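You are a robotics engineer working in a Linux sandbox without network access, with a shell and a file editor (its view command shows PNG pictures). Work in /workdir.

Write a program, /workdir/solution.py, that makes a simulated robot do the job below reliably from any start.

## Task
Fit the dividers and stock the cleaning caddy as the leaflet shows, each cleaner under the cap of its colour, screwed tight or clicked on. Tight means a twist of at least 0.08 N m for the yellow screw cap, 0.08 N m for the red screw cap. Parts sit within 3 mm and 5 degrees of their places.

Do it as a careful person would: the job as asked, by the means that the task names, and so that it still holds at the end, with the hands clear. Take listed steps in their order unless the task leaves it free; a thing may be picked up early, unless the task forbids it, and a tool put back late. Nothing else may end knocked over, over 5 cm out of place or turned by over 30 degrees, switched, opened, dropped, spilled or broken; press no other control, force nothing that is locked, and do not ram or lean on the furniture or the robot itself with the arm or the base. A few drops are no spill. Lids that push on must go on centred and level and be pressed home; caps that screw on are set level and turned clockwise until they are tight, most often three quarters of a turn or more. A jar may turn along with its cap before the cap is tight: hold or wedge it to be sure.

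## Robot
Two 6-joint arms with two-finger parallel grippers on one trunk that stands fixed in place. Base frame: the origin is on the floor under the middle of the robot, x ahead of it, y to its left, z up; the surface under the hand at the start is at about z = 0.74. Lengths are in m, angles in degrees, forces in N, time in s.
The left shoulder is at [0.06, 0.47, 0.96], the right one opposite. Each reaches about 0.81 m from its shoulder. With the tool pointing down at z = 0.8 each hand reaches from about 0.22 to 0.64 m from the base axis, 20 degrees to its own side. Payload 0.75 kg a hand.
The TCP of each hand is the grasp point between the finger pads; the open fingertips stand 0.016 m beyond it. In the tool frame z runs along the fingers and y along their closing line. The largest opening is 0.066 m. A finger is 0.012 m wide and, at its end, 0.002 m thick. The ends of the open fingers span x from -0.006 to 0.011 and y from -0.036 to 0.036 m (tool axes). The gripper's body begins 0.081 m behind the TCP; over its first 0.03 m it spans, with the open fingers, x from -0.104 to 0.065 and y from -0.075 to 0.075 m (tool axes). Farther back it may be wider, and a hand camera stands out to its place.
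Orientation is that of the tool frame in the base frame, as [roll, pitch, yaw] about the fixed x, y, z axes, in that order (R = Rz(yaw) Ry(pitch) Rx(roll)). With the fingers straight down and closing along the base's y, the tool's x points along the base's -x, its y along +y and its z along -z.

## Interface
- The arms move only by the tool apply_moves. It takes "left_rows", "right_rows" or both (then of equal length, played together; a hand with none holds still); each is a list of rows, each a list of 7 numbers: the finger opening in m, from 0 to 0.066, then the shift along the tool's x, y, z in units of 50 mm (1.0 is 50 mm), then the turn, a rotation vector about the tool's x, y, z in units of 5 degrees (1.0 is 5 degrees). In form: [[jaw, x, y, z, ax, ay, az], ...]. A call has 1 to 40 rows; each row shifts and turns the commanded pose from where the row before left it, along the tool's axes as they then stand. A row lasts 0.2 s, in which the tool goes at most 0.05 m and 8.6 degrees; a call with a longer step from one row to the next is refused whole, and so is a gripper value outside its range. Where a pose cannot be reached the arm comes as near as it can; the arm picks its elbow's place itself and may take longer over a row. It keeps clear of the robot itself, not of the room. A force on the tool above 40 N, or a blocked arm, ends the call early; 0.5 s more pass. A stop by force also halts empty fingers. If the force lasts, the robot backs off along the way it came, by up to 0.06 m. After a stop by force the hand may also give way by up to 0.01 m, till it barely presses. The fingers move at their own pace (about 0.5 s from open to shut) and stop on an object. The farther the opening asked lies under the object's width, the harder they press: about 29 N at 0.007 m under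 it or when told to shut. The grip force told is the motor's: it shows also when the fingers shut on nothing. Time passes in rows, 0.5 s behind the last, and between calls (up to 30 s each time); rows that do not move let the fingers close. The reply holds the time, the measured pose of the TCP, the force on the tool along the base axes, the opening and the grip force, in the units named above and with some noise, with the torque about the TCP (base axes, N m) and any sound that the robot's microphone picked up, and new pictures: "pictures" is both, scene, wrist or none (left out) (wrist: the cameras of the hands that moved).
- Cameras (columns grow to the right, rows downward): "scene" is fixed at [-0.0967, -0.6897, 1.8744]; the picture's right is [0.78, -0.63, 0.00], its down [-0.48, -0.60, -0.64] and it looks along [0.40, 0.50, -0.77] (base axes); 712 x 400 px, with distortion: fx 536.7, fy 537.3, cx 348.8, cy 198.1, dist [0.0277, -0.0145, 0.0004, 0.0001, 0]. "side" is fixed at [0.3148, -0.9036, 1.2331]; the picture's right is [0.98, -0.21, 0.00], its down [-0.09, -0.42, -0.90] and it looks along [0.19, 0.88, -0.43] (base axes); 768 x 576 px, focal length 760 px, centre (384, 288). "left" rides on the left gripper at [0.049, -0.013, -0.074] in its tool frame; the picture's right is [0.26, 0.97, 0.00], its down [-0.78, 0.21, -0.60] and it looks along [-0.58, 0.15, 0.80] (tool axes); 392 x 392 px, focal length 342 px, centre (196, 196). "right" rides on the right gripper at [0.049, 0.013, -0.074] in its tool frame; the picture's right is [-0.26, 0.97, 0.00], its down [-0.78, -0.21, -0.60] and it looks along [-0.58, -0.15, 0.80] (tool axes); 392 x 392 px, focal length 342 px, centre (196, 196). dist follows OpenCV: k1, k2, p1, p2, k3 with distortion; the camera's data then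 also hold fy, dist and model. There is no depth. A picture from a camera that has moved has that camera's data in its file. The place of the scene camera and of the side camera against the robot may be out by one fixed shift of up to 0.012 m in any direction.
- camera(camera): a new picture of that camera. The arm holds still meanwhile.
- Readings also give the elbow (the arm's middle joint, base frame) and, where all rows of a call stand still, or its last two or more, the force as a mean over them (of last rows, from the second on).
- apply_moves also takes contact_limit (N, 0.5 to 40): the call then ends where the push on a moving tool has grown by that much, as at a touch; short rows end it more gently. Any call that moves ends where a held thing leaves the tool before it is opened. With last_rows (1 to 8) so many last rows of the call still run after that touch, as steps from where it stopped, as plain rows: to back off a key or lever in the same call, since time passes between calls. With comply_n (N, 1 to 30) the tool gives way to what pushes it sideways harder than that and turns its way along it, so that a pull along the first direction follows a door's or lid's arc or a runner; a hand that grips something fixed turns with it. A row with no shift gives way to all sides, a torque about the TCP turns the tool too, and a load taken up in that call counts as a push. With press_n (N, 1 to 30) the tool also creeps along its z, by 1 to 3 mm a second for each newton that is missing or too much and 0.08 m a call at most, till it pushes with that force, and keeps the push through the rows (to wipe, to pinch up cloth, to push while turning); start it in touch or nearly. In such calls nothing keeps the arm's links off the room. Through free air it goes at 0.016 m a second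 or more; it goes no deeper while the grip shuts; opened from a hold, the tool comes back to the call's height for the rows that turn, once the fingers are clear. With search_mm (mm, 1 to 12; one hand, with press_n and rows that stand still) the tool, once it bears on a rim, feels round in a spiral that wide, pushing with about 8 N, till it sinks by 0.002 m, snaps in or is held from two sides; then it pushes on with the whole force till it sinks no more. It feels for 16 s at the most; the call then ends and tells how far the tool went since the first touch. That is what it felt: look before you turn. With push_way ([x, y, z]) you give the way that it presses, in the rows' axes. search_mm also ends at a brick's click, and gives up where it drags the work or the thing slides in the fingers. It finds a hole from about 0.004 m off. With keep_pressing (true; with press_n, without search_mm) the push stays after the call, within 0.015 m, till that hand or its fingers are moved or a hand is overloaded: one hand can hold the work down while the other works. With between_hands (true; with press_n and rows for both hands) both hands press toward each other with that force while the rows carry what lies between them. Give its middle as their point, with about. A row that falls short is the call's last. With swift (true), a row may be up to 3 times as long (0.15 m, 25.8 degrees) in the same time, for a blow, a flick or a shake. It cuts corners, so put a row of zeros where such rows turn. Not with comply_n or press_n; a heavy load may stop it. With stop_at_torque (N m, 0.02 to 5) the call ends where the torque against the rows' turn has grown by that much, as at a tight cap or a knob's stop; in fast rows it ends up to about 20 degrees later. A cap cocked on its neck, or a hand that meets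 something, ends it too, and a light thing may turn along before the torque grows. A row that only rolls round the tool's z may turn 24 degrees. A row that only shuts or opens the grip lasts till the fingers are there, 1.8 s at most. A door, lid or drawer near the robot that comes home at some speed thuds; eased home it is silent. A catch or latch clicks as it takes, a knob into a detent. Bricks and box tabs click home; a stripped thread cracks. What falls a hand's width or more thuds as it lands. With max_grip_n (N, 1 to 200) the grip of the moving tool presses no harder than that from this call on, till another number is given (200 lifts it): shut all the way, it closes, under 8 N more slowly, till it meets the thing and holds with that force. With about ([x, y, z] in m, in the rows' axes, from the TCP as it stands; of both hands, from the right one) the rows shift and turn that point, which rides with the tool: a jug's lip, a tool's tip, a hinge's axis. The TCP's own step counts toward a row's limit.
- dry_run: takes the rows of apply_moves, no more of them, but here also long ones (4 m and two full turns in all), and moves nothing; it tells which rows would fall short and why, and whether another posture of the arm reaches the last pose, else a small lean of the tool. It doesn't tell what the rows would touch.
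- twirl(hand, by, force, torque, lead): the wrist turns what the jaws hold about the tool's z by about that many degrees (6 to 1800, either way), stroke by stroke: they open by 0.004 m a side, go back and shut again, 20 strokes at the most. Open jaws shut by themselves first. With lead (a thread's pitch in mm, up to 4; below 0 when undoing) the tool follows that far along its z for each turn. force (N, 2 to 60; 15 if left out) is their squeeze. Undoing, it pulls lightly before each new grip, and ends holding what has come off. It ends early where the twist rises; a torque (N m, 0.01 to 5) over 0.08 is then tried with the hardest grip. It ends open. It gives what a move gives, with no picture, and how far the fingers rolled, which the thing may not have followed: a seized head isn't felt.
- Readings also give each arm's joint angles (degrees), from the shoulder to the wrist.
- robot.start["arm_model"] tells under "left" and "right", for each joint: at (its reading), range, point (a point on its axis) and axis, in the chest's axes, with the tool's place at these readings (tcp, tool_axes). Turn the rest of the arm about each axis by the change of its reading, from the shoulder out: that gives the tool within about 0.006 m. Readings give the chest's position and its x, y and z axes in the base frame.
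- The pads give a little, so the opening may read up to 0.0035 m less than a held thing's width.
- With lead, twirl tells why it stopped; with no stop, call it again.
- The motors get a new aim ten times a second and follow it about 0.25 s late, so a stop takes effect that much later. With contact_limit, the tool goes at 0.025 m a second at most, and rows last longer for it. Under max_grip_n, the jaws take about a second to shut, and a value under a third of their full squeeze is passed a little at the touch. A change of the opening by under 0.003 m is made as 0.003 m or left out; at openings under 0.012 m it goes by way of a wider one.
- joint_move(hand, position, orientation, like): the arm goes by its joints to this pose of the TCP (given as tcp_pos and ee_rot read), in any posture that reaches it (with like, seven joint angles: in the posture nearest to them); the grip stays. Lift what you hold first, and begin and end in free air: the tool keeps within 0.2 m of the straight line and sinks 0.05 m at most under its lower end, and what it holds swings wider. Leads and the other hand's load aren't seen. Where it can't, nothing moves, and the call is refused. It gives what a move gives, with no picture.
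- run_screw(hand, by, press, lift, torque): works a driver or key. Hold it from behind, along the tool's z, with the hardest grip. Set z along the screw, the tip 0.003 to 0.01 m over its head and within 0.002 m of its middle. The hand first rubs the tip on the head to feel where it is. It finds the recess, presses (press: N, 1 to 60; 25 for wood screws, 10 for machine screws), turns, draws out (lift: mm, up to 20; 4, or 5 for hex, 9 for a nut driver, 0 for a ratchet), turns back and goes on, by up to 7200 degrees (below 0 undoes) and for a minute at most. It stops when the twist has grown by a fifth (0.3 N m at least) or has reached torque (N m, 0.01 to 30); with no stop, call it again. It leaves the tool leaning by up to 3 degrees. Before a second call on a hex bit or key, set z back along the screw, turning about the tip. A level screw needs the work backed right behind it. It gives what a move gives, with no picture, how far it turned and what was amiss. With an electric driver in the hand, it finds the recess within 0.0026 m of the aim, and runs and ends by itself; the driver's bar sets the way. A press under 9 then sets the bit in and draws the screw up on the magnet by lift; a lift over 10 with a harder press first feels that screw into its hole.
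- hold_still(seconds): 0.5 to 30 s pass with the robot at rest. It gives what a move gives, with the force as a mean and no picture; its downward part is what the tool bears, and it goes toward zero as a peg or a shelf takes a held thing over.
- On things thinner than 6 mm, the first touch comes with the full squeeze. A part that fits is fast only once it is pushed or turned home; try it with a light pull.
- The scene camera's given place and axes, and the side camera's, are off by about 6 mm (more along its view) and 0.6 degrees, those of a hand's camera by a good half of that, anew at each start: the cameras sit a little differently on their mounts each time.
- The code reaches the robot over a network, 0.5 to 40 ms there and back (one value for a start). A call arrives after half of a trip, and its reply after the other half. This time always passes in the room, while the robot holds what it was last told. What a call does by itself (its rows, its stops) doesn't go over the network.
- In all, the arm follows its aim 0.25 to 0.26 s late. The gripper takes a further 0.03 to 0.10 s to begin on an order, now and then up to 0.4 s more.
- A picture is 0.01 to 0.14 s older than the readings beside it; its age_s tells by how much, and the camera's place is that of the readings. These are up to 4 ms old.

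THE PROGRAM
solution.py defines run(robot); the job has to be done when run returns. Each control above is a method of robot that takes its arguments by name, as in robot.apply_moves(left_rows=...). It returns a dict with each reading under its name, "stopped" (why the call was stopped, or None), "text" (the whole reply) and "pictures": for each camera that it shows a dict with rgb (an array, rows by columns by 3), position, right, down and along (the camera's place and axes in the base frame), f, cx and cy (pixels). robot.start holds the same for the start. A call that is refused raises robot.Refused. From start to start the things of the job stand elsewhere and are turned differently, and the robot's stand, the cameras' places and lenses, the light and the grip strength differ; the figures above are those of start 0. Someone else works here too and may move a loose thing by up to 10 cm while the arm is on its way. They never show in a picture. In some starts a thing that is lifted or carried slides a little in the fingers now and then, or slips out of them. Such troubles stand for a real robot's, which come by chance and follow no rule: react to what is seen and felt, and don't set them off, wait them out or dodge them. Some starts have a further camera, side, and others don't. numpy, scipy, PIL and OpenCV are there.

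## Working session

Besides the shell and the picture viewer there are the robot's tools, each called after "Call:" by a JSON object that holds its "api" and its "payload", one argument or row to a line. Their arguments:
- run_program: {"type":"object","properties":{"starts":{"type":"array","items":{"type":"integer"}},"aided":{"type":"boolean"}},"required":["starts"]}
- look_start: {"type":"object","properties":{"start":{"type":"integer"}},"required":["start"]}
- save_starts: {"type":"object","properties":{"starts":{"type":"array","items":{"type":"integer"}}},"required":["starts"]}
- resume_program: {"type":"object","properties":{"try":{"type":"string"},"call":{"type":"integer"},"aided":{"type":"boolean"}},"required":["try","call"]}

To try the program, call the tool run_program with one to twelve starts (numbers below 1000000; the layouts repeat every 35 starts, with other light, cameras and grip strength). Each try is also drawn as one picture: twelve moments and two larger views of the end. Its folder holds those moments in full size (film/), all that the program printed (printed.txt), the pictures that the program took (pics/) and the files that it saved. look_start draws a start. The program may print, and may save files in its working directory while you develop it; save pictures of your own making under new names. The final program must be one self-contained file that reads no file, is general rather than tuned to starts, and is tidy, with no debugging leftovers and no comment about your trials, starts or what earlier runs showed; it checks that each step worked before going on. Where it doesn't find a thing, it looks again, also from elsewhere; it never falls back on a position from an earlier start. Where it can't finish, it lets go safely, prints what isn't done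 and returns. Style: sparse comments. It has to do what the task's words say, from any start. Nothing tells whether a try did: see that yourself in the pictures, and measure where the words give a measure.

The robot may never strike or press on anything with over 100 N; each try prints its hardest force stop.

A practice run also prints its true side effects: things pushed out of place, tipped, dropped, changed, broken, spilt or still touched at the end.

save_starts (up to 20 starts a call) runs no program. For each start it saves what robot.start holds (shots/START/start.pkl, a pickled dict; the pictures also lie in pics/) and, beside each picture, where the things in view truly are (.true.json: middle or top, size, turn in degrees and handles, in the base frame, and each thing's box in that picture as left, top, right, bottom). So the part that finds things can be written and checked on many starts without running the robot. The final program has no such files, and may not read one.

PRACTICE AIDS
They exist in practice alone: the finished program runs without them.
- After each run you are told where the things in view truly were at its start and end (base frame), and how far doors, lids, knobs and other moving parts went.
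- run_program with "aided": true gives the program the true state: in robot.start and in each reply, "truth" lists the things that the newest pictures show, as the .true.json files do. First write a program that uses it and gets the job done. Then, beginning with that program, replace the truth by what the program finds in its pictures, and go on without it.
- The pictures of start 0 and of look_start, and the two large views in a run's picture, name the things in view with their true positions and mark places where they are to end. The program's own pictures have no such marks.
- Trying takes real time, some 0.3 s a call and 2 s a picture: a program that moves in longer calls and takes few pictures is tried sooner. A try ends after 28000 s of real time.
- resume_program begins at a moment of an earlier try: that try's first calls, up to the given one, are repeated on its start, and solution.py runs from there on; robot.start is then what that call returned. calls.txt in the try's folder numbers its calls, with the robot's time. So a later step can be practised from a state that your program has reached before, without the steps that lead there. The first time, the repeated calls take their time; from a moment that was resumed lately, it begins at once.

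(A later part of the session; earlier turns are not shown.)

```bash
cd /workdir && ls && wc -l src/*.py && cat build.py && cat devrun.py x1.py
```

```text
__pycache__
at.py
build.py
cal.py
calposes.pkl
cams.py
dev.py
devrun.py
dims.json
dry.py
ed.py
g.sh
kin.py
lib.py
models0.py
mont.py
ov.py
p1.py
pics
rec.py
runs
s.sh
shadow.py
shots
solution.py
src
src_020
src_026
src_027
src_028
src_029
src_030
start0
t1.py
t10.py
t11.py
t12.py
t13.py
t14.py
t15.py
t16.py
t17.py
t18.py
t19.py
t2.py
t20.py
t21.py
t22.py
t23.py
t24.py
t25.py
t26.py
t27.py
t28.py
t29.py
t3.py
t30.py
t31.py
t32.py
t33.py
t34.py
t4.py
t5.py
t6.py
t7.py
t8.py
t9.py
top.py
truth.py
v
views.py
x1.py
x2.py
x3.py
   124 src/a_geom.py
    80 src/b_things.py
   237 src/c_pic.py
   106 src/d_belief.py
   148 src/e_arm.py
   284 src/f_scene.py
   262 src/g_body.py
   117 src/h_search.py
   174 src/i_handle.py
   126 src/j_place.py
   127 src/k_caps.py
   288 src/l_job.py
  2073 total
import glob,sys
def source(debug=True):
    s='\n\n'.join(open(f).read().rstrip()+'\n' for f in sorted(glob.glob('/workdir/src/*.py')))
    return s if debug else '\n'.join(l for l in s.split('\n') if not l.endswith('# dbg'))
if __name__=='__main__':
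    s=source(len(sys.argv)>1)
    for extra in sys.argv[1:]: s+='\n\n'+open(extra).read()
    open('/workdir/solution.py','w').write(s);compile(s,'solution.py','exec');print(len(s.split('\n')),'lines')
import pickle,time,os,sys
from PIL import Image,ImageDraw
np.set_printoptions(suppress=True,linewidth=200,formatter={'float':lambda x:'%6.2f'%x})
U=np.repeat([MM,DEG],3)
_src=open('/workdir/lib.py').read();exec(_src[_src.index('def tname'):_src.index('class _U')])
class Logged:
    def __init__(s,robot,n=0): s.robot=robot;s.start=robot.start;s.Refused=robot.Refused;s.n=n;s.L=[('start',{},robot.start)];s.last=robot.start;s.truth={};s.note(robot.start)
    def note(s,r):
        s.last=r
    def __getattr__(s,name):
        def f(**kw):
            r=getattr(s.robot,name)(**kw);s.n+=1;s.L.append((name,kw,r));s.note(r)
            odd=[l for l in r['text'].split('\n') if l and not l.startswith(('left_','right_','chest','t:')) and 'joints allow' not in l and not(name=='camera' and 'png' in l)]
            if name!='camera':
                odd=[l for l in odd if not l.startswith(('stops so far','stopped:'))]
                hs=[h for h in('left','right') if h+'_rows' in kw or kw.get('hand')==h]
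                print(f"[{s.n}] {r['t']:.0f}s",name if name!='apply_moves' else max(len(kw.get(h+'_rows',())) for h in hs),{k:v for k,v in kw.items() if 'rows' not in k and name!='joint_move' and k!='max_grip_n'} or '',*[f"{h[0]} {r[h+'_tcp_pos']} w{r[h+'_grip_width']} g{r[h+'_grasp_force']} F{r[h+'_contact_force']}" for h in hs],r['stopped'] or '',odd or '')
            return r
        return f
def instrument(cls):
    obs,mv=cls.observe,cls.move
    def observe(s,arm,pic,things,focus):
        sh=obs(s,arm,pic,things,focus);print(f'   [{s.robot.n}] {arm.name} sees',' '.join(f"{t.name.replace(' ','_')[:10]}:{v:.2f}" for t,v in sh.items()))
        if SAVE:
            im=overlay(s,arm,pic,1.25);ImageDraw.Draw(im).text((3,3),f'{s.robot.n} {arm.name}',fill=(255,0,0));os.makedirs('ov',exist_ok=True);im.save(f'ov/{s.robot.n:03d}{arm.name[0]}.jpg',quality=90)
        return sh
    def move(s,arm,*goals,**kw):
        mv(s,arm,*goals,**kw);print('        miss',gap(goals[-1],arm.where())/U,'sag',arm.sag/DEG)
    cls.observe,cls.move=observe,move
SAVE=True
class _P(pickle.Pickler):
    def persistent_id(s,o):
        if isinstance(o,type) and globals().get(o.__name__) is o and o.__module__==_P.__module__: return o.__name__
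        if isinstance(o,Logged): return 'None'
class _U(pickle.Unpickler):
    def persistent_load(s,n): return globals().get(n)
def checkpoint(job,tag):
    _P(open(f'ck_{tag}.pkl','wb')).dump((job.robot.n,job));print('=== checkpoint',tag,'call',job.robot.n)
def restore(robot,path):
    n,job=_U(open('/workdir/runs/'+path,'rb')).load();job.robot=Logged(robot,n);return job
def dump(job):
    for k in range(0,len(job.robot.L),60): pickle.dump(job.robot.L[k:k+60],open('log_%04d.pkl'%k,'wb'))
def tr(job,*names):
    if 'truth' not in job.robot.start: return
    r=job.robot.robot.camera(camera='scene');job.robot.n+=1;job.robot.L.append(('camera',{},r))
    for t in r.get('truth',()):
        if any(n in t['name'] for n in names): print('      TRUE',*[v if k in('name','centre') else f'{k}={v}' for k,v in t.items() if k not in('box','size','handles')])

def judge(job):
    if 'truth' not in job.robot.start: return
    T={}
    for c in('scene','left','right'):
        r=job.robot.robot.camera(camera=c);job.robot.n+=1;job.robot.L.append(('camera',{},r))
        for t in r.get('truth',()): T[(t['name'],tuple(t['centre']))]=t
    c=[t for t in T.values() if 'caddy' in t['name']][0];F=standing(*c['centre'][:2],TABLE,c['yaw']*DEG)
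    print('JUDGE caddy',c['centre'],c['yaw'],'est',job.caddy.centre(),heading(job.caddy.where())/DEG)
    for t in T.values():
        p=carry(inv(F),t['centre'])/MM
        if norm(p[:2])<130 and t is not c: print('JUDGE  %-18s'%t['name'],p,'yaw',int(wrap(t['yaw']-c['yaw'],360)),'tilt',t['tilt'],'foot',round((t['foot_top_z'][0]-TABLE)/MM))
_attempt=Job.attempt
def attempt(s,step,thing):
    out=sys.stdout
    if step.__name__=='prepare': sys.stdout=open('quiet.txt','w')
    ok=_attempt(s,step,thing);sys.stdout=out
    print('===',step.__name__,thing.name,ok,'call',s.robot.n,'t',[r['t'] for _,_,r in s.robot.L if 't' in r][-1])
    return ok
Job.attempt=attempt
def run(robot):
    instrument(Job);job=Job(Logged(robot))
    try:
        undone=job.work();judge(job);print('UNDONE',undone)
    finally: dump(job)
```

```bash
cd /workdir && cat src/l_job.py
```

```text
BENCH = standing(0.3, 0.03, TABLE, -np.pi / 2)
ATTEMPTS = 6


class Job(Capping):
    """The leaflet's steps, each checked and tried again if need be."""

    tray_place = None

    def hand_for(self, thing):
        return self.left if thing in self.caps + self.dividers else self.right

    def at_bench(self, slack):
        off = gap(self.caddy.where(), BENCH)
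        return self.caddy.parent is None and norm(off[:2]) < 0.012 * slack and abs(off[5]) < 6 * DEG * slack

    def fetch_caddy(self, caddy):
        """Bring the caddy to where both hands reach it upright, its label to the front."""
        arm, eye = self.right, self.left
        for _ in range(4):
            if self.at_bench(1):
                return
            if arm.held is None:
                turn = wrap(heading(BENCH) - heading(caddy.where()))
                places = [(200 * share, standing(*BENCH[:3, 3] + (0.05 * share, -0.1 * share, 0), heading(BENCH) - share * turn))
                          for share in (0, 0.3, 0.6, 1)]
                grip, caddy.seat = self.choose(arm, caddy, places, 0.03, 0.03)
                self.travel(eye, self.home(eye))
                self.pick(arm, caddy, grip, 0.03)
            place, routes = caddy.seat, []
            for x, y, lift in product((0.34, 0.38, 0.3), (-0.04, -0.09, 0.02), (0.03, 0.05)):
                vias = [standing(x, y, TABLE + lift, heading(T)) for T in (caddy.where(), place)] + [raised(place, lift)]
                path = self.route(arm, [self.holding(arm, T) for T in vias], STEADY)
                if path:
                    routes.append((min(0.01, *(self.clearance(arm, arm.reached(q)) for q in path)), path))
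            if not routes:
                raise Trouble("the caddy has no way to go")
            print('   caddy room',max(r[0] for r in routes))  # dbg
            self.follow({arm: max(routes, key=lambda route: route[0])[1]})
            self.post(arm, caddy, caddy.centre(), [self.holding(arm, place), arm.where()])
            self.look(eye, [caddy])
            self.move(arm, self.holding(arm, raised(place, 0.008)), pace=SLOW)
            self.look(eye, [caddy])
            self.move(arm, self.holding(arm, place), pace=0.005, free=False)
            self.let_go(arm, None)
            self.stand(caddy, TABLE, spread(3, 0.2, 0.1, 2))
            self.watch(caddy)
        raise Trouble("the caddy is not at the work place")

    def slide_tray(self, shift):
        """Slide the tray of dividers and caps, with the fingers astride its nearest divider."""
        arm, handle, load = self.left, self.dividers[2], self.loose(self.dividers + self.caps)
        grip, _ = self.choose(arm, handle, [], 0.03, 0.03)
        tool = frame(shift + 0.006 * shift / norm(shift)) @ self.reach_for(arm, handle, grip)
        arm.jaw = 0.012
        self.move(arm, self.leaned(arm, tool, tool[:3, 3]), pace=0.005, free=False)
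        self.rack.pose = frame(shift) @ self.rack.pose
        for thing in load:
            thing.doubted = True
            if thing in self.dividers:
                thing.put(frame(shift) @ thing.pose, spread(6, 1, 2, 4))
        self.jaws(arm, 0.026)
        self.back_off(arm, 0.05)
        for thing in load:
            if thing.doubted:
                self.seek(arm, thing)

    def bring_in_reach(self, divider):
        """Draw the tray nearer if a slanted grip would jam a divider in its clips; slide it back before the last one."""
        arm, last = self.left, self.dividers[2]
        upright = [grip.tool for grip in self.grips(arm, divider) if abs(grip.tool[2, 1]) < 10 * DEG]
        for _ in range(3):
            T, beyond = divider.where(), 0
            away = T[:3, 1] * (1, 1, 0) * np.sign((T[:3, 3] - arm.shoulder) @ T[:3, 1])
            while beyond < 0.1 and all(arm.joints(frame(-beyond * away) @ T @ tool, 3 * DEG) is None for tool in upright):
                beyond += 0.003
            drawn = (self.tray_place - last.centre()) @ away
            if divider is not last and beyond > 0.01:
                self.slide_tray(-(0.7 * beyond + 0.008) * away)
            elif divider is last and drawn > 0.035:
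                self.slide_tray((drawn - 0.02) * away)
            else:
                return

    def lead_in(self, divider):
        """Dip one end into its guide, clear of the wall, and slide it up to the wall so that the other end clears."""
        end, seat = np.sign(inv(divider.pose)[0, 3]) or 1, self.caddy.where() @ divider.seat
        return [self.holding(self.left, seat @ frame((end * along * MM, 0, height * MM), about(1, end * dip * MM / divider.half[0])))
                for height, along, dip in ((72, -3.5, 6), (58, -3.5, 6), (58, 2, 6), (47, 2.5, 3))]

    def fit_divider(self, divider):
        arm = self.left
        if divider.origin is None:
            self.bring_in_reach(divider)
        if not self.seated(divider):
            self.take(arm, divider, 0.04, 0.078)
            self.bring(arm, 0.078)
            self.line_up(arm, 0.072, 1.8 * MM)
            for height, way in ((0.042, self.lead_in(divider)), (0.022, ()), (0.004, ())):
                self.move(arm, *way, self.over(arm, height), pace=0.004, free=False)
                self.caddy.loosen(spread(2 if way else 1, 0, 0, 0.7))
                divider.slide(0.25)
                self.watch(divider)
                print('   off',self.off(divider,divider.seat)/U)  # dbg
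                off = self.off(divider, divider.seat)
                if off[2] > height + 0.01 or norm(off[3:5]) > 3.5 * DEG:
                    raise Trouble(f"the {divider.name} does not go down")
            self.let_go(arm, self.caddy)
            divider.put(divider.seat, spread(1, 2.5, 1.2, 0.7), self.caddy)
            self.watch(divider)
            print('   END off',self.off(divider,divider.seat)/U)  # dbg
            if not self.seated(divider):
                raise Trouble(f"the {divider.name} is not down in its place")
        divider.put(divider.seat, spread(0.4, 0.3, 0.4, 0.2), self.caddy)
        divider.fast = True

    def seated(self, divider):
        """Its ends are hidden by the walls, which also hold them: what counts is its height and its face."""
        if divider.seat is None or divider.parent in self.arms:
            return False
        off = gap(np.eye(4), inv(self.caddy.where() @ divider.seat) @ divider.where())
        return abs(off[0]) < 0.012 and abs(off[1]) < 4.5 * MM and off[2] < 4 * MM and norm(off[3:]) < 5 * DEG

    def off_cell(self, cleaner):
        return self.off(cleaner, self.seats(cleaner)[0][1])

    def in_cell(self, cleaner):
        off = self.off_cell(cleaner)
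        return cleaner.parent not in self.arms and norm(off[:2]) < 0.015 and off[2] < 0.01

    def centred(self, cleaner, within=1.9 * MM):
        off = self.off_cell(cleaner)
        print('   END off',cleaner.name,off/U)  # dbg
        return self.in_cell(cleaner) and norm(off[:2]) < within and abs(off[5]) < within / MM * 1.5 * DEG

    def stock(self, cleaner):
        arm = self.right
        if not self.in_cell(cleaner):
            self.take(arm, cleaner, 0.03, 0.075)
            self.bring(arm, 0.075)
            self.watch(cleaner)
            self.bring(arm, 0.075)
            self.line_up(arm, 0.073, 3 * MM)
            for height, pace in ((0.04, 0.005), (0.007, SLOW)):
                self.move(arm, self.over(arm, height), pace=pace, free=False)
                self.caddy.loosen(spread(1, 0, 0, 0.5))
                print('   in',self.off(cleaner,cleaner.seat)/U)  # dbg
                if self.off(cleaner, cleaner.seat)[2] > height + 0.01:
                    raise Trouble(f"the {cleaner.name} does not go down")
            self.set_down(arm)
        self.centred(cleaner)  # dbg
        if not self.in_cell(cleaner):
            raise Trouble(f"the {cleaner.name} is not in its cell")
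        cleaner.hand_to(self.caddy)

    def centre(self, cleaner):
        """Lift a closed cleaner a little by its cap, and stand it square in the middle of its cell."""
        tries, lead = 0, np.zeros(3)
        while not self.centred(cleaner, (1.8 + 0.08 * tries) * MM):
            if tries == 4:
                raise Trouble(f"the {cleaner.name} is not in the middle of its cell")
            if tries:  # aim off by a part of the last miss
                lead -= np.clip(0.4 * self.off_cell(cleaner)[:3] @ self.caddy.where()[:3, :3], -1.5 * MM, 1.5 * MM) * (1, 1, 0)
            self.take(self.left, cleaner, 0.007, 0.007)
            cleaner.seat = frame(lead) @ cleaner.seat
            self.bring(self.left, 0.007)
            self.set_down(self.left)
            tries += 1

    def inspect(self, caddy):
        """Measure the stocked caddy from four sides, and put right what the fingers have nudged."""
        closed = [cleaner for cleaner, cap in zip(self.cleaners, self.caps) if cap.fast]
        for _ in range(4):
            caddy.loosen(spread(1.5, 0, 0, 1))
            for cleaner in closed:
                cleaner.loosen(spread(2, 0, 0, 2))
            found = set()
            for arm, turn in product(self.arms, (35, -35)):
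                target = carry(caddy.where(), (0.03 * arm.side, 0, 0.08))
                self.travel(arm, self.vantage(arm, target, self.bearing(arm, target) + turn * DEG, -10 * DEG, 0.27))
                found |= {thing for thing, share in self.look(arm, [caddy, *self.caps]).items() if share > GOOD_FIT}
            for thing in [caddy] + [self.cap_on(cleaner) for cleaner in closed]:
                if thing not in found:
                    raise Trouble(f"the {thing.name} is not seen where it should be")
            astray = [cleaner for cleaner in closed if not self.centred(cleaner, 2.1 * MM)]
            if not astray:
                return
            for cleaner in astray:
                self.centre(cleaner)
        raise Trouble("not every cleaner stays in the middle of its cell")

    def come_clear(self):
        """Let go of what has slipped or was missed, and raise both hands."""
        for arm in self.arms:
            if arm.held and arm.width < max(arm.gripped - 5 * MM, 0.8 * MM):
                lost, arm.held = arm.held, None
                print(f"the {lost.name} slipped out")
                lost.hand_to(None)
                self.stand(lost, TABLE if lost is self.caddy else TABLE + TRAY, spread(10, 2, 0.2, 10))
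            if arm.held is None:
                self.jaws(arm, arm.width + 0.011)
            self.back_off(arm, 0.03 if arm.where()[2, 3] > 0.88 else 0.06)
            if arm.held is None:
                self.jaws(arm, OPEN)

    def recover(self, thing, afresh):
        """Find the thing and its host again; afresh, a held thing is first put back for a new grip."""
        self.come_clear()
        for arm in self.arms if afresh else ():
            if arm.held:
                self.put_back(arm)
            self.belief.fade(arm.slots[:12], 1, ARM_ERRORS / 3)
        for lost in dict.fromkeys([self.caddy, self.host(thing), thing]):
            if not any(lost.rides_on(arm) for arm in self.arms) and not (lost.parent and self.cap_on(lost)):
                self.seek(self.hand_for(lost), lost)

    def attempt(self, step, thing):
        self.sides, self.failed = [], []
        for k in range(ATTEMPTS):
            try:
                if k:
                    self.recover(thing, afresh=k % 3 == 0)
                step(thing)
                return True
            except Trouble as trouble:
                print(f"trouble: {trouble}")
                tr(self,thing.name.split()[0])  # dbg
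        return False

    def prepare(self, _):
        self.survey()
        for thing in self.things:
            if thing.pose is None:
                self.seek(self.hand_for(thing), thing)
        self.find_label()
        self.tray_place = self.dividers[2].centre()

    def steps(self):
        """What to do, with what, how it is called, and whether the later steps depend on it."""
        yield self.prepare, self.caddy, "find the things", True
        yield self.fetch_caddy, self.caddy, "bring the caddy to the work place", True
        for divider in self.dividers:
            yield self.fit_divider, divider, f"fit the {divider.name}", True
        for cleaner in self.cleaners:
            yield self.stock, cleaner, f"stock the {cleaner.name}", True
        for cleaner, cap in zip(self.cleaners, self.caps):
            yield self.screw_on if cap.kind == "screw cap" else self.click_on, cap, f"close the {cleaner.name}", False
            if cap.fast:
                yield self.centre, cleaner, f"centre the {cleaner.name}", False
        yield self.inspect, self.caddy, "check the stocked caddy", False

    def empty_hands(self):
        self.come_clear()
        for arm in self.arms:
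            try:
                if arm.held:
                    self.put_back(arm)
            except Trouble:
                down = arm.where()[:3, :3].T @ -UP * 0.1
                self.call("apply_moves", **{arm.name + "_rows": [[arm.jaw, *down.tolist(), 0, 0, 0]] * 40}, contact_limit=15)
                arm.aim = arm.read
                self.release(arm, None)
                self.back_off(arm, 0.08)

    def work(self):
        """Go through the steps and take the hands away; returns what is left undone."""
        undone, stuck = [], False
        for step, thing, name, needed in self.steps():
            if stuck:
                undone.append(name)
            elif not self.attempt(step, thing):
                undone.append(name)
                try:
                    self.empty_hands()
                    stuck = needed
                except Trouble:
                    stuck = True
        for arm in self.arms:
            try:
                self.travel(arm, self.home(arm))
            except Trouble:
                undone.append(f"take the {arm.name} hand away")
        return undone


def run(robot):
    undone = Job(robot).work()
    print("not done: " + "; ".join(undone) if undone else "the caddy is stocked")
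```

```bash
cd /workdir && cat src/a_geom.py src/b_things.py src/d_belief.py src/e_arm.py
```

```text
from collections import namedtuple
from functools import lru_cache
from itertools import product

import cv2
import numpy as np
from scipy.linalg import block_diag
from scipy.spatial import ConvexHull
from scipy.spatial.transform import Rotation

MM = 0.001
DEG = np.pi / 180
UP = np.array([0.0, 0.0, 1.0])
TABLE = 0.74


def rot(v):
    return cv2.Rodrigues(np.asarray(v, float))[0]


def rotvec(R):
    return Rotation.from_matrix(R).as_rotvec()


def frame(p=(0, 0, 0), R=None):
    T = np.eye(4)
    T[:3, 3] = p
    if R is not None:
        T[:3, :3] = R
    return T


def standing(x, y, z, yaw=0.0):
    return frame((x, y, z), rot(UP * yaw))


def inv(T):
    return frame(-T[:3, :3].T @ T[:3, 3], T[:3, :3].T)


def carry(T, X):
    return np.asarray(X) @ T[:3, :3].T + T[:3, 3]


def nudge(T, d):
    """Shift a pose by d[:3] and turn it about its own origin by d[3:], both in the outer frame."""
    return frame(T[:3, 3] + d[:3], rot(d[3:]) @ T[:3, :3])


def gap(A, B):
    return np.r_[B[:3, 3] - A[:3, 3], rotvec(B[:3, :3] @ A[:3, :3].T)]


def heading(T):
    return np.arctan2(T[1, 0] - T[0, 1], T[0, 0] + T[1, 1])


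def tilt(T):
    return np.arccos(np.clip(abs(T[2, 2]), 0, 1))


def wrap(a, period=2 * np.pi):
    return (a + period / 2) % period - period / 2


def norm(v):
    return float(np.linalg.norm(v))


def ramp(x, lo, hi):
    return np.clip((x - lo) / (hi - lo), 0, 1)


def spread(side, height, lean, yaw):
    """Standard deviations of a pose, from mm and degrees."""
    return np.array([side * MM, side * MM, height * MM, lean * DEG, lean * DEG, yaw * DEG])


def skew(v):
    return np.array([[0, -v[2], v[1]], [v[2], 0, -v[0]], [-v[1], v[0], 0]])


class Solid:
    """A convex piece of a thing: its corners in mm, its paint, and whether its outline is measured."""

    def __init__(self, corners, paint, traced=True):
        self.verts = np.asarray(corners, float) * MM
        self.paint, self.traced = paint, traced
        planes = ConvexHull(self.verts).equations
        self.planes = planes[np.unique(planes.round(6), axis=0, return_index=True)[1]]
        self.centre = (self.verts.min(0) + self.verts.max(0)) / 2
        self.radius = np.linalg.norm(self.verts - self.centre, axis=1).max()

    def distance(self, points):
        return (points @ self.planes[:, :3].T + self.planes[:, 3]).max(1).min()

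    def hit(self, origin, rays):
        t = np.full(len(rays), np.inf)
        to = self.centre - origin
        near = np.flatnonzero(to @ to - (rays @ to) ** 2 < self.radius ** 2)
        if len(near):
            slope = rays[near] @ self.planes[:, :3].T
            slope[slope == 0] = 1e-12
            cross = -(self.planes[:, :3] @ origin + self.planes[:, 3]) / slope
            enter = np.where(slope < 0, cross, -np.inf).max(1)
            leave = np.where(slope > 0, cross, np.inf).min(1)
            ok = (enter < leave) & (enter > 0)
            t[near[ok]] = enter[ok]
        return t


def block(xs, ys, zs):
    return [(x, y, z) for x in xs for y in ys for z in zs]


def lathe(*rings):
    a = np.arange(40) * np.pi / 20
    return np.vstack([np.c_[r * np.cos(a), r * np.sin(a), np.full(40, z)] for r, z in rings])


def rounded(half, radius, z):
    a = np.concatenate([(k + np.linspace(0, 1, 4)) * np.pi / 2 for k in range(4)])
    side = np.repeat([(1, 1), (-1, 1), (-1, -1), (1, -1)], 4, axis=0)
    return np.c_[side * (np.asarray(half) - radius) + radius * np.c_[np.cos(a), np.sin(a)], np.full(16, z)]
def caddy_shape():
    solids = [Solid(block((-102, 102), (-67, 67), (0, 4)), "white", traced=False),
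              Solid(block((-44, 44), (-69.2, -68.9), (15.5, 48.4)), "teal")]
    for s in (1, -1):
        solids += [Solid(block((-104.2, 104.2), (s * 66.3, s * 68.9), (0, 62.3)), "white"),
                   Solid(block((s * 101.6, s * 104.2), (-68.9, 68.9), (0, 62.3)), "white"),
                   Solid(block((s * 104.2, s * 116.4), (-39.4, 39.4), (58.5, 62)), "white"),
                   Solid(block((s * 96, s * 102), (-4.5, 4.5), (4, 57)), "white", traced=False)]
        solids += [Solid(block((x - 4.5, x + 4.5), (s * 60.7, s * 67), (4, 57)), "white", traced=False) for x in (-34.5, 34.5)]
    return solids


def long_shape():
    teeth = ((-100.8, -36.8), (-32.2, 32.2), (36.8, 100.8))
    return [Solid(block((-100.8, 100.8), (-1.5, 1.5), (0, 27.5)), "teal")] + [
        Solid(block(xs, (-1.5, 1.5), (26, 55.9)), "teal") for xs in teeth]


def short_shape():
    return [Solid(block((-65.4, 65.4), (-1.5, 1.5), (28.3, 55.9)), "teal")] + [
        Solid(block((s * 2.3, s * 65.4), (-1.5, 1.5), (0, 30)), "teal") for s in (1, -1)]


def rack_shape(clips):
    return [Solid(solid.verts / MM + (0, y, 0), "teal") for divider, y in clips.items() for solid in divider.solids]


def tray_shape():
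    """The rim of the tray that holds the dividers and the caps, about its middle clip."""
    return ([Solid(block((s * 117, s * 125), (-68, 230), (0, 13)), "none") for s in (1, -1)]
            + [Solid(block((-125, 125), ys, (0, 13)), "none") for ys in ((-68, -60), (222, 230))])


def bottle_shape(colour):
    body = [rounded(24.6, 2.2, 0), rounded(26.6, 4.2, 2), rounded(26.6, 4.2, 83.8), rounded(23, 1, 87.4)]
    return [Solid(np.vstack(body), colour), Solid(lathe((25, 87.4), (11.7, 101)), colour),
            Solid(lathe((11.7, 101), (11.7, 110.6)), colour), Solid(lathe((10.7, 110.6), (10.7, 110.8)), "metal")]


def can_shape(colour):
    return [Solid(lathe((24.7, 0), (24.7, 101.4), (23.7, 102.4)), colour),
            Solid(lathe((21.2, 102.4), (10.9, 115.4)), "metal"), Solid(lathe((5.2, 115.4), (5.2, 125)), "metal")]


def shaker_shape(colour):
    return [Solid(lathe((26.7, 0), (26.7, 84.1), (25.7, 85.1)), colour),
            Solid(lathe((23.3, 85.1), (23.3, 94), (22.3, 95)), "metal")]


def cap_shape(colour, radius, height):
    return [Solid(lathe((radius, 0), (radius, height - 0.6), (radius - 0.6, height)), colour)]


@lru_cache(maxsize=None)
def finger_shapes(jaw, traced):
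    y = jaw / MM / 2
    tips = [Solid(block((-1.35, 8.28), (s * y, s * (y + 2.63)), (14.9,))
                  + block((-22.7, 20.5), (s * (y + 5.8), s * (y + 28.1)), (-45,)), "dark", traced) for s in (1, -1)]
    return tips + [Solid(block((-25, 25), (s * (y + 5), s * (y + 36)), (-45, -66)), "dark", False) for s in (1, -1)]


GRIPPER = [Solid(block(*spans), "dark", False) for spans in (
    ((-25, 25), (-75, 75), (-115, -78)), ((25, 68), (-25, 25), (-102, -80)),
    ((-115, -25), (-22, 22), (-160, -100)), ((-30, 30), (-35, 35), (-230, -115)))]
ROBOT_STAND = Solid(block((-300, 190), (-700, 700), (600, 823)), "none", False)
KEEP_OUT = Solid(block((-300, 190), (-700, 700), (600, 845)), "none", False)

# the leaflet's plan, seen from the label: colour, kind, column and row, in the order of its steps
STOCK = (("yellow", "bottle", -1, 1), ("blue", "can", 0, 1), ("orange", "can", 1, 1),
         ("green", "shaker", -1, -1), ("purple", "shaker", 0, -1), ("red", "bottle", 1, -1))
CELL = (69 * MM, 34 * MM)
CADDY_FLOOR = 4 * MM
CADDY_RIM = 62 * MM
TRAY = 4 * MM
CLIPS = (-40, 0, 40)
CLEANER_SHAPES = {"bottle": bottle_shape, "can": can_shape, "shaker": shaker_shape}
CAP_SIZES = {"bottle": (17.5, 19.0), "can": (24.9, 31.8), "shaker": (27.4, 14.9)}
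# how high a cap's foot stands on its cleaner when it is laid on, and when it is fast
CAP_RESTS = {"bottle": 104 * MM, "can": 101 * MM, "shaker": 87.3 * MM}
CAP_SEATS = {"bottle": 98.3 * MM, "can": 100 * MM, "shaker": 86.3 * MM}
SLIP = np.array([4 * MM, 0.7 * MM, 6 * MM, 1.5 * DEG, 6 * DEG, 1.5 * DEG])


def lever(R, p):
    """Maps a shift, and a turn about p, both in the axes R, to a twist about the base origin."""
    return np.block([[R, skew(p) @ R], [np.zeros((3, 3)), R]])


class Belief:
    """A Kalman filter over the errors of both arms, of their cameras and of every thing's pose."""

    def __init__(self):
        self.P, self.members = np.zeros((0, 0)), []

    def enrol(self, member, sigmas):
        first = len(self.P)
        self.P = block_diag(self.P, np.diag(sigmas ** 2))
        self.members.append(member)
        return np.arange(first, len(self.P))

    def fade(self, slots, keep, sigmas):
        self.P[slots] *= keep
        self.P[:, slots] *= keep
        self.P[slots, slots] += sigmas ** 2

    def between(self, camera, node):
        """The node's pose in the camera, how the errors bear on it, and its covariance."""
        C, T = camera.where(), node.where()
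        G = np.linalg.solve(lever(C[:3, :3], T[:3, 3]), node.jacobian() - camera.jacobian())
        return inv(C) @ T, G, G @ self.P @ G.T + np.diag(spread(0.1, 0.1, 0.05, 0.05) ** 2)

    def fuse(self, G, S, fit):
        PG, H = self.P @ G.T, fit.information
        change = PG @ np.linalg.solve(S, fit.step)
        self.P -= PG @ np.linalg.solve(np.eye(6) + H @ S, H) @ PG.T
        self.P = (self.P + self.P.T) / 2
        for member in self.members:
            member.correct(change[member.slots])


class Node:
    """An estimated pose, held in the frame of the hand or thing that carries it."""

    label = (0, 0)

    def __init__(self, belief, name, solids=(), pose=None, parent=None, sigmas=np.zeros(6)):
        self.belief, self.name, self.solids, self.pose, self.parent = belief, name, solids, pose, parent
        self.slots = belief.enrol(self, sigmas)

    def where(self):
        return self.pose if self.parent is None else self.parent.where() @ self.pose

    def jacobian(self):
        J = np.zeros((6, len(self.belief.P))) if self.parent is None else self.parent.jacobian()
        axes = np.eye(3) if self.parent is None else self.parent.where()[:3, :3]
        J[:, self.slots] += lever(axes, self.where()[:3, 3])
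        return J

    def correct(self, change):
        if self.pose is not None:
            self.pose = nudge(self.pose, change)

    def loosen(self, sigmas):
        self.belief.fade(self.slots, 1, sigmas)

    def slide(self, share, sigmas=SLIP):
        """Allow for a held thing's slip: it shifts between the pads and swings about the line through them."""
        B = np.linalg.inv(lever(np.eye(3), self.pose[:3, 3])) * sigmas * share
        self.belief.P[np.ix_(self.slots, self.slots)] += B @ B.T

    def put(self, pose, sigmas, parent=None):
        self.pose, self.parent = pose, parent
        self.belief.fade(self.slots, 0, sigmas)

    def hand_to(self, parent):
        T, J, P = self.where(), self.jacobian(), self.belief.P
        if parent is None:
            M = np.linalg.solve(lever(np.eye(3), T[:3, 3]), J)
        else:
            M = np.linalg.solve(lever(parent.where()[:3, :3], T[:3, 3]), J - parent.jacobian())
            T = inv(parent.where()) @ T
        P[self.slots] = M @ P
        P[:, self.slots] = P @ M.T
        self.pose, self.parent = T, parent


class Thing(Node):
    def __init__(self, belief, name, kind, paint, solids):
        super().__init__(belief, name, solids)
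        self.kind, self.paint, self.seat, self.origin = kind, paint, None, None
        self.fast = self.doubted = False
        corners = np.vstack([solid.verts for solid in solids])
        self.half, self.height = corners.max(0)[:2], corners[:, 2].max()
        if kind in ("can", "shaker"):
            self.label = 0.4 * self.height, 0.27 * self.height
        self.middle = UP * self.height / 2
        self.radius = np.linalg.norm(corners - self.middle, axis=1).max()

    def rides_on(self, carrier):
        return self.parent is carrier or isinstance(self.parent, Thing) and self.parent.rides_on(carrier)

    def centre(self):
        return carry(self.where(), self.middle)

    def top(self):
        return carry(self.where(), UP * self.height)
UPPER, FORE, HAND, CROOK = 0.3, 0.3, 0.1997, 0.06
LOWEST = np.array([-170, -60, 27, -150, 14, -168]) * DEG
HIGHEST = np.array([170, 66, 150, 150, 120, 168]) * DEG
FRICTION = np.array([0.15, 0.9, 0.6, 0.2, 0.3, 0.15]) * DEG
LEVERS = np.array([0.55, 0.55, 0.4, 0.25, 0.25, 0.25])
STIFFNESS = np.array([43, 265, 227, 10.4, 37, 10.4])
ARM_ERRORS = np.r_[np.array([1.5, 1.5, 1.5, 3, 3, 3]) * DEG, spread(4, 4, 0.5, 0.5)]
WOBBLE = spread(1.35, 1.35, 0.27, 0.27)
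MOUNT_ERRORS = spread(3, 3, 0.4, 0.4)


def about(axis, angle):
    return rot(np.eye(3)[axis] * angle)


def pointing(yaw, lean=0.0, roll=0.0):
    """Tool axes, fingers down: lean swings them toward yaw, about their closing line; roll swings them leftward."""
    return about(2, yaw) @ about(0, roll) @ about(1, -lean) @ np.diag([-1.0, 1, -1])


class Arm:
    """One arm: its kinematics, the errors of its readings, and the aim that its motors hold."""

    def __init__(self, belief, name, start):
        self.belief, self.name, self.side = belief, name, 1 if name == "right" else -1
        self.shoulder = np.round(np.add(start["chest position"], start["arm_model"][name]["point"][1]), 3)
        self.errors, self.sag = np.zeros(18), np.zeros(6)
        self.slots = belief.enrol(self, np.r_[ARM_ERRORS, WOBBLE])
        self.read, self.held, self.gripped = self.reading(start), None, 0.0
        self.sense(start)
        self.aim, self.jaw = self.read, self.width
        self.mount = inv(self.read) @ camera_pose(start["pictures"][name])
        self.gains = np.ones(3, np.float32)
        self.camera = Node(belief, name + " camera", pose=self.mount, parent=self, sigmas=MOUNT_ERRORS)
        self.fingers = Node(belief, name + " fingers", pose=np.eye(4), parent=self)

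    def reading(self, reply):
        turn = Rotation.from_euler("xyz", reply[self.name + "_ee_rot"], degrees=True)
        return frame(reply[self.name + "_tcp_pos"], turn.as_matrix())

    def sense(self, reply):
        self.q = np.radians(reply[self.name + "_joint angles"])[[0, 1, 3, 4, 5, 6]]
        self.width, self.force = reply[self.name + "_grip_width"], np.array(reply[self.name + "_contact_force"])
        self.stands_at(self.reading(reply))

    def stands_at(self, read):
        keep = self.likeness(read)
        self.errors[12:] *= keep
        self.belief.fade(self.slots[12:], keep, WOBBLE * np.sqrt(1 - keep ** 2) * (1.4 if self.held else 1))
        self.belief.fade(self.slots[:6], 1, np.full(6, 0.03 * DEG) * np.sqrt(1 - keep ** 2))
        q = self.solve(read)
        self.read, self.q = read, self.q if q is None else q

    def took(self, pic):
        self.stands_at(pic.given @ inv(self.mount))

    def likeness(self, T):
        d = gap(self.read, T)
        return np.exp(-(norm(d[:3]) + 0.2 * norm(d[3:])) / 0.25)

    def chain(self, q):
        """The tool's pose, and a point and the axis of each joint."""
        s = self.side
        waist = about(2, s * q[0])
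        upper = waist @ about(1, q[1])
        fore = upper @ about(1, q[2] - np.pi / 2)
        rolled = fore @ about(0, s * q[3])
        hand = rolled @ about(1, q[4]) @ about(0, s * q[5])
        elbow = self.shoulder + upper @ (CROOK, 0, UPPER)
        wrist = elbow + FORE * fore[:, 0]
        points = np.array([self.shoulder, self.shoulder, elbow, wrist, wrist, wrist])
        axes = np.array([s * UP, waist[:, 1], waist[:, 1], s * fore[:, 0], rolled[:, 1], s * hand[:, 0]])
        return frame(wrist + HAND * hand[:, 0], hand @ about(1, np.pi / 2)), points, axes

    def solve(self, T):
        w = T[:3, 3] - HAND * T[:3, 2] - self.shoulder
        d, upper, crook = norm(w), np.hypot(CROOK, UPPER), np.arctan2(CROOK, UPPER)
        if not 0.1 < d < upper + FORE:
            return None
        waist = np.arctan2(w[1], w[0])
        shoulder = np.arccos(w[2] / d) - np.arccos((upper ** 2 + d * d - FORE ** 2) / (2 * upper * d)) - crook
        elbow = np.pi - np.arccos((upper ** 2 + FORE ** 2 - d * d) / (2 * upper * FORE)) + crook
        M = (about(2, waist) @ about(1, shoulder + elbow - np.pi / 2)).T @ T[:3, :3] @ about(1, -np.pi / 2)
        return np.array([self.side * waist, shoulder, elbow, self.side * np.arctan2(M[1, 0], -M[2, 0]),
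                         np.arccos(np.clip(M[0, 0], -1, 1)), self.side * np.arctan2(M[0, 1], M[0, 2])])

    def stand(self):
        return nudge(frame(self.shoulder), self.errors[6:12]) @ frame(-self.shoulder)

    def reached(self, q):
        return nudge(self.stand() @ self.chain(q + self.errors[:6])[0], self.errors[12:])

    def where(self):
        return self.reached(self.q)

    def joints(self, T, margin=0.0):
        """The joint readings at which the tool truly is at T, or None if that is out of range."""
        q = self.solve(inv(self.stand()) @ nudge(T, -self.errors[12:] * self.likeness(T)))
        if q is None:
            return None
        q = q - self.errors[:6]
        return q if (q > LOWEST + margin).all() and (q < HIGHEST - margin / 2).all() else None

    def jacobian(self):
        T, points, axes = self.chain(self.q + self.errors[:6])
        J = np.zeros((6, len(self.belief.P)))
        J[:, self.slots] = np.hstack([np.vstack([np.cross(points, axes).T, axes.T]),
                                      lever(np.eye(3), self.shoulder), lever(np.eye(3), T[:3, 3])])
        return J

    def correct(self, change):
        self.errors += change

    def rest(self, q):
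        """The middle of the band, about their aim, in which friction lets the joints come to rest."""
        T, points, _ = self.chain(q)
        out = np.hypot(*(points[3] - self.shoulder)[:2])
        return np.array([0, 1.15 * out, -0.27, 0, 0.17, 0]) * DEG + self.sag

    def rows(self, path):
        """Rows that lead the joints along a path; the aim runs ahead of them by their friction."""
        rows, last, self.way = [], self.q, np.zeros(6)
        for q in path:
            self.way = np.clip(self.way + (q - last) / (0.1 * DEG), -1, 1)
            aim = self.chain(np.maximum(q - self.rest(q) + self.way * FRICTION, LOWEST - 3 * DEG))[0]
            step = inv(self.aim) @ aim
            shift, turn = step[:3, 3], rotvec(step[:3, :3])
            lifting = (last[1] - q[1]) / np.interp(last[1], (0, 45 * DEG), (4.5 * DEG, 2.3 * DEG))  # or the shoulder lags
            parts = int(max(norm(shift) / 0.048, norm(turn) / (8.3 * DEG), lifting)) + 1
            for k in range(parts):
                rows.append([self.jaw, *(rot(-turn * k / parts) @ shift / parts / 0.05), *(turn / parts / (5 * DEG))])
            self.aim, last = aim, q
        return rows

    def give(self, q, point, force):
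        """How far each joint's aim has to lead for a point of the tool to push with this force."""
        T, points, axes = self.chain(q)
        return np.cross(axes, carry(T, point) - points) @ force / STIFFNESS

    def learn(self, before):
        """Follow the band's middle from where the joints came to rest after a free move."""
        aimed = self.solve(self.aim)
        if aimed is not None:
            off = wrap(self.q - aimed) - self.rest(self.q)
            moved = (self.q - before) * np.sign(self.way) > 0.15 * DEG
            beyond = off - np.clip(off, -FRICTION - 0.1 * DEG, FRICTION + 0.1 * DEG)
            change = np.where(moved, 0.3 * (off + np.sign(self.way) * FRICTION - beyond), 0) + beyond
            self.sag = np.clip(self.sag + change, -FRICTION - 0.4 * DEG, FRICTION + 0.4 * DEG)
```

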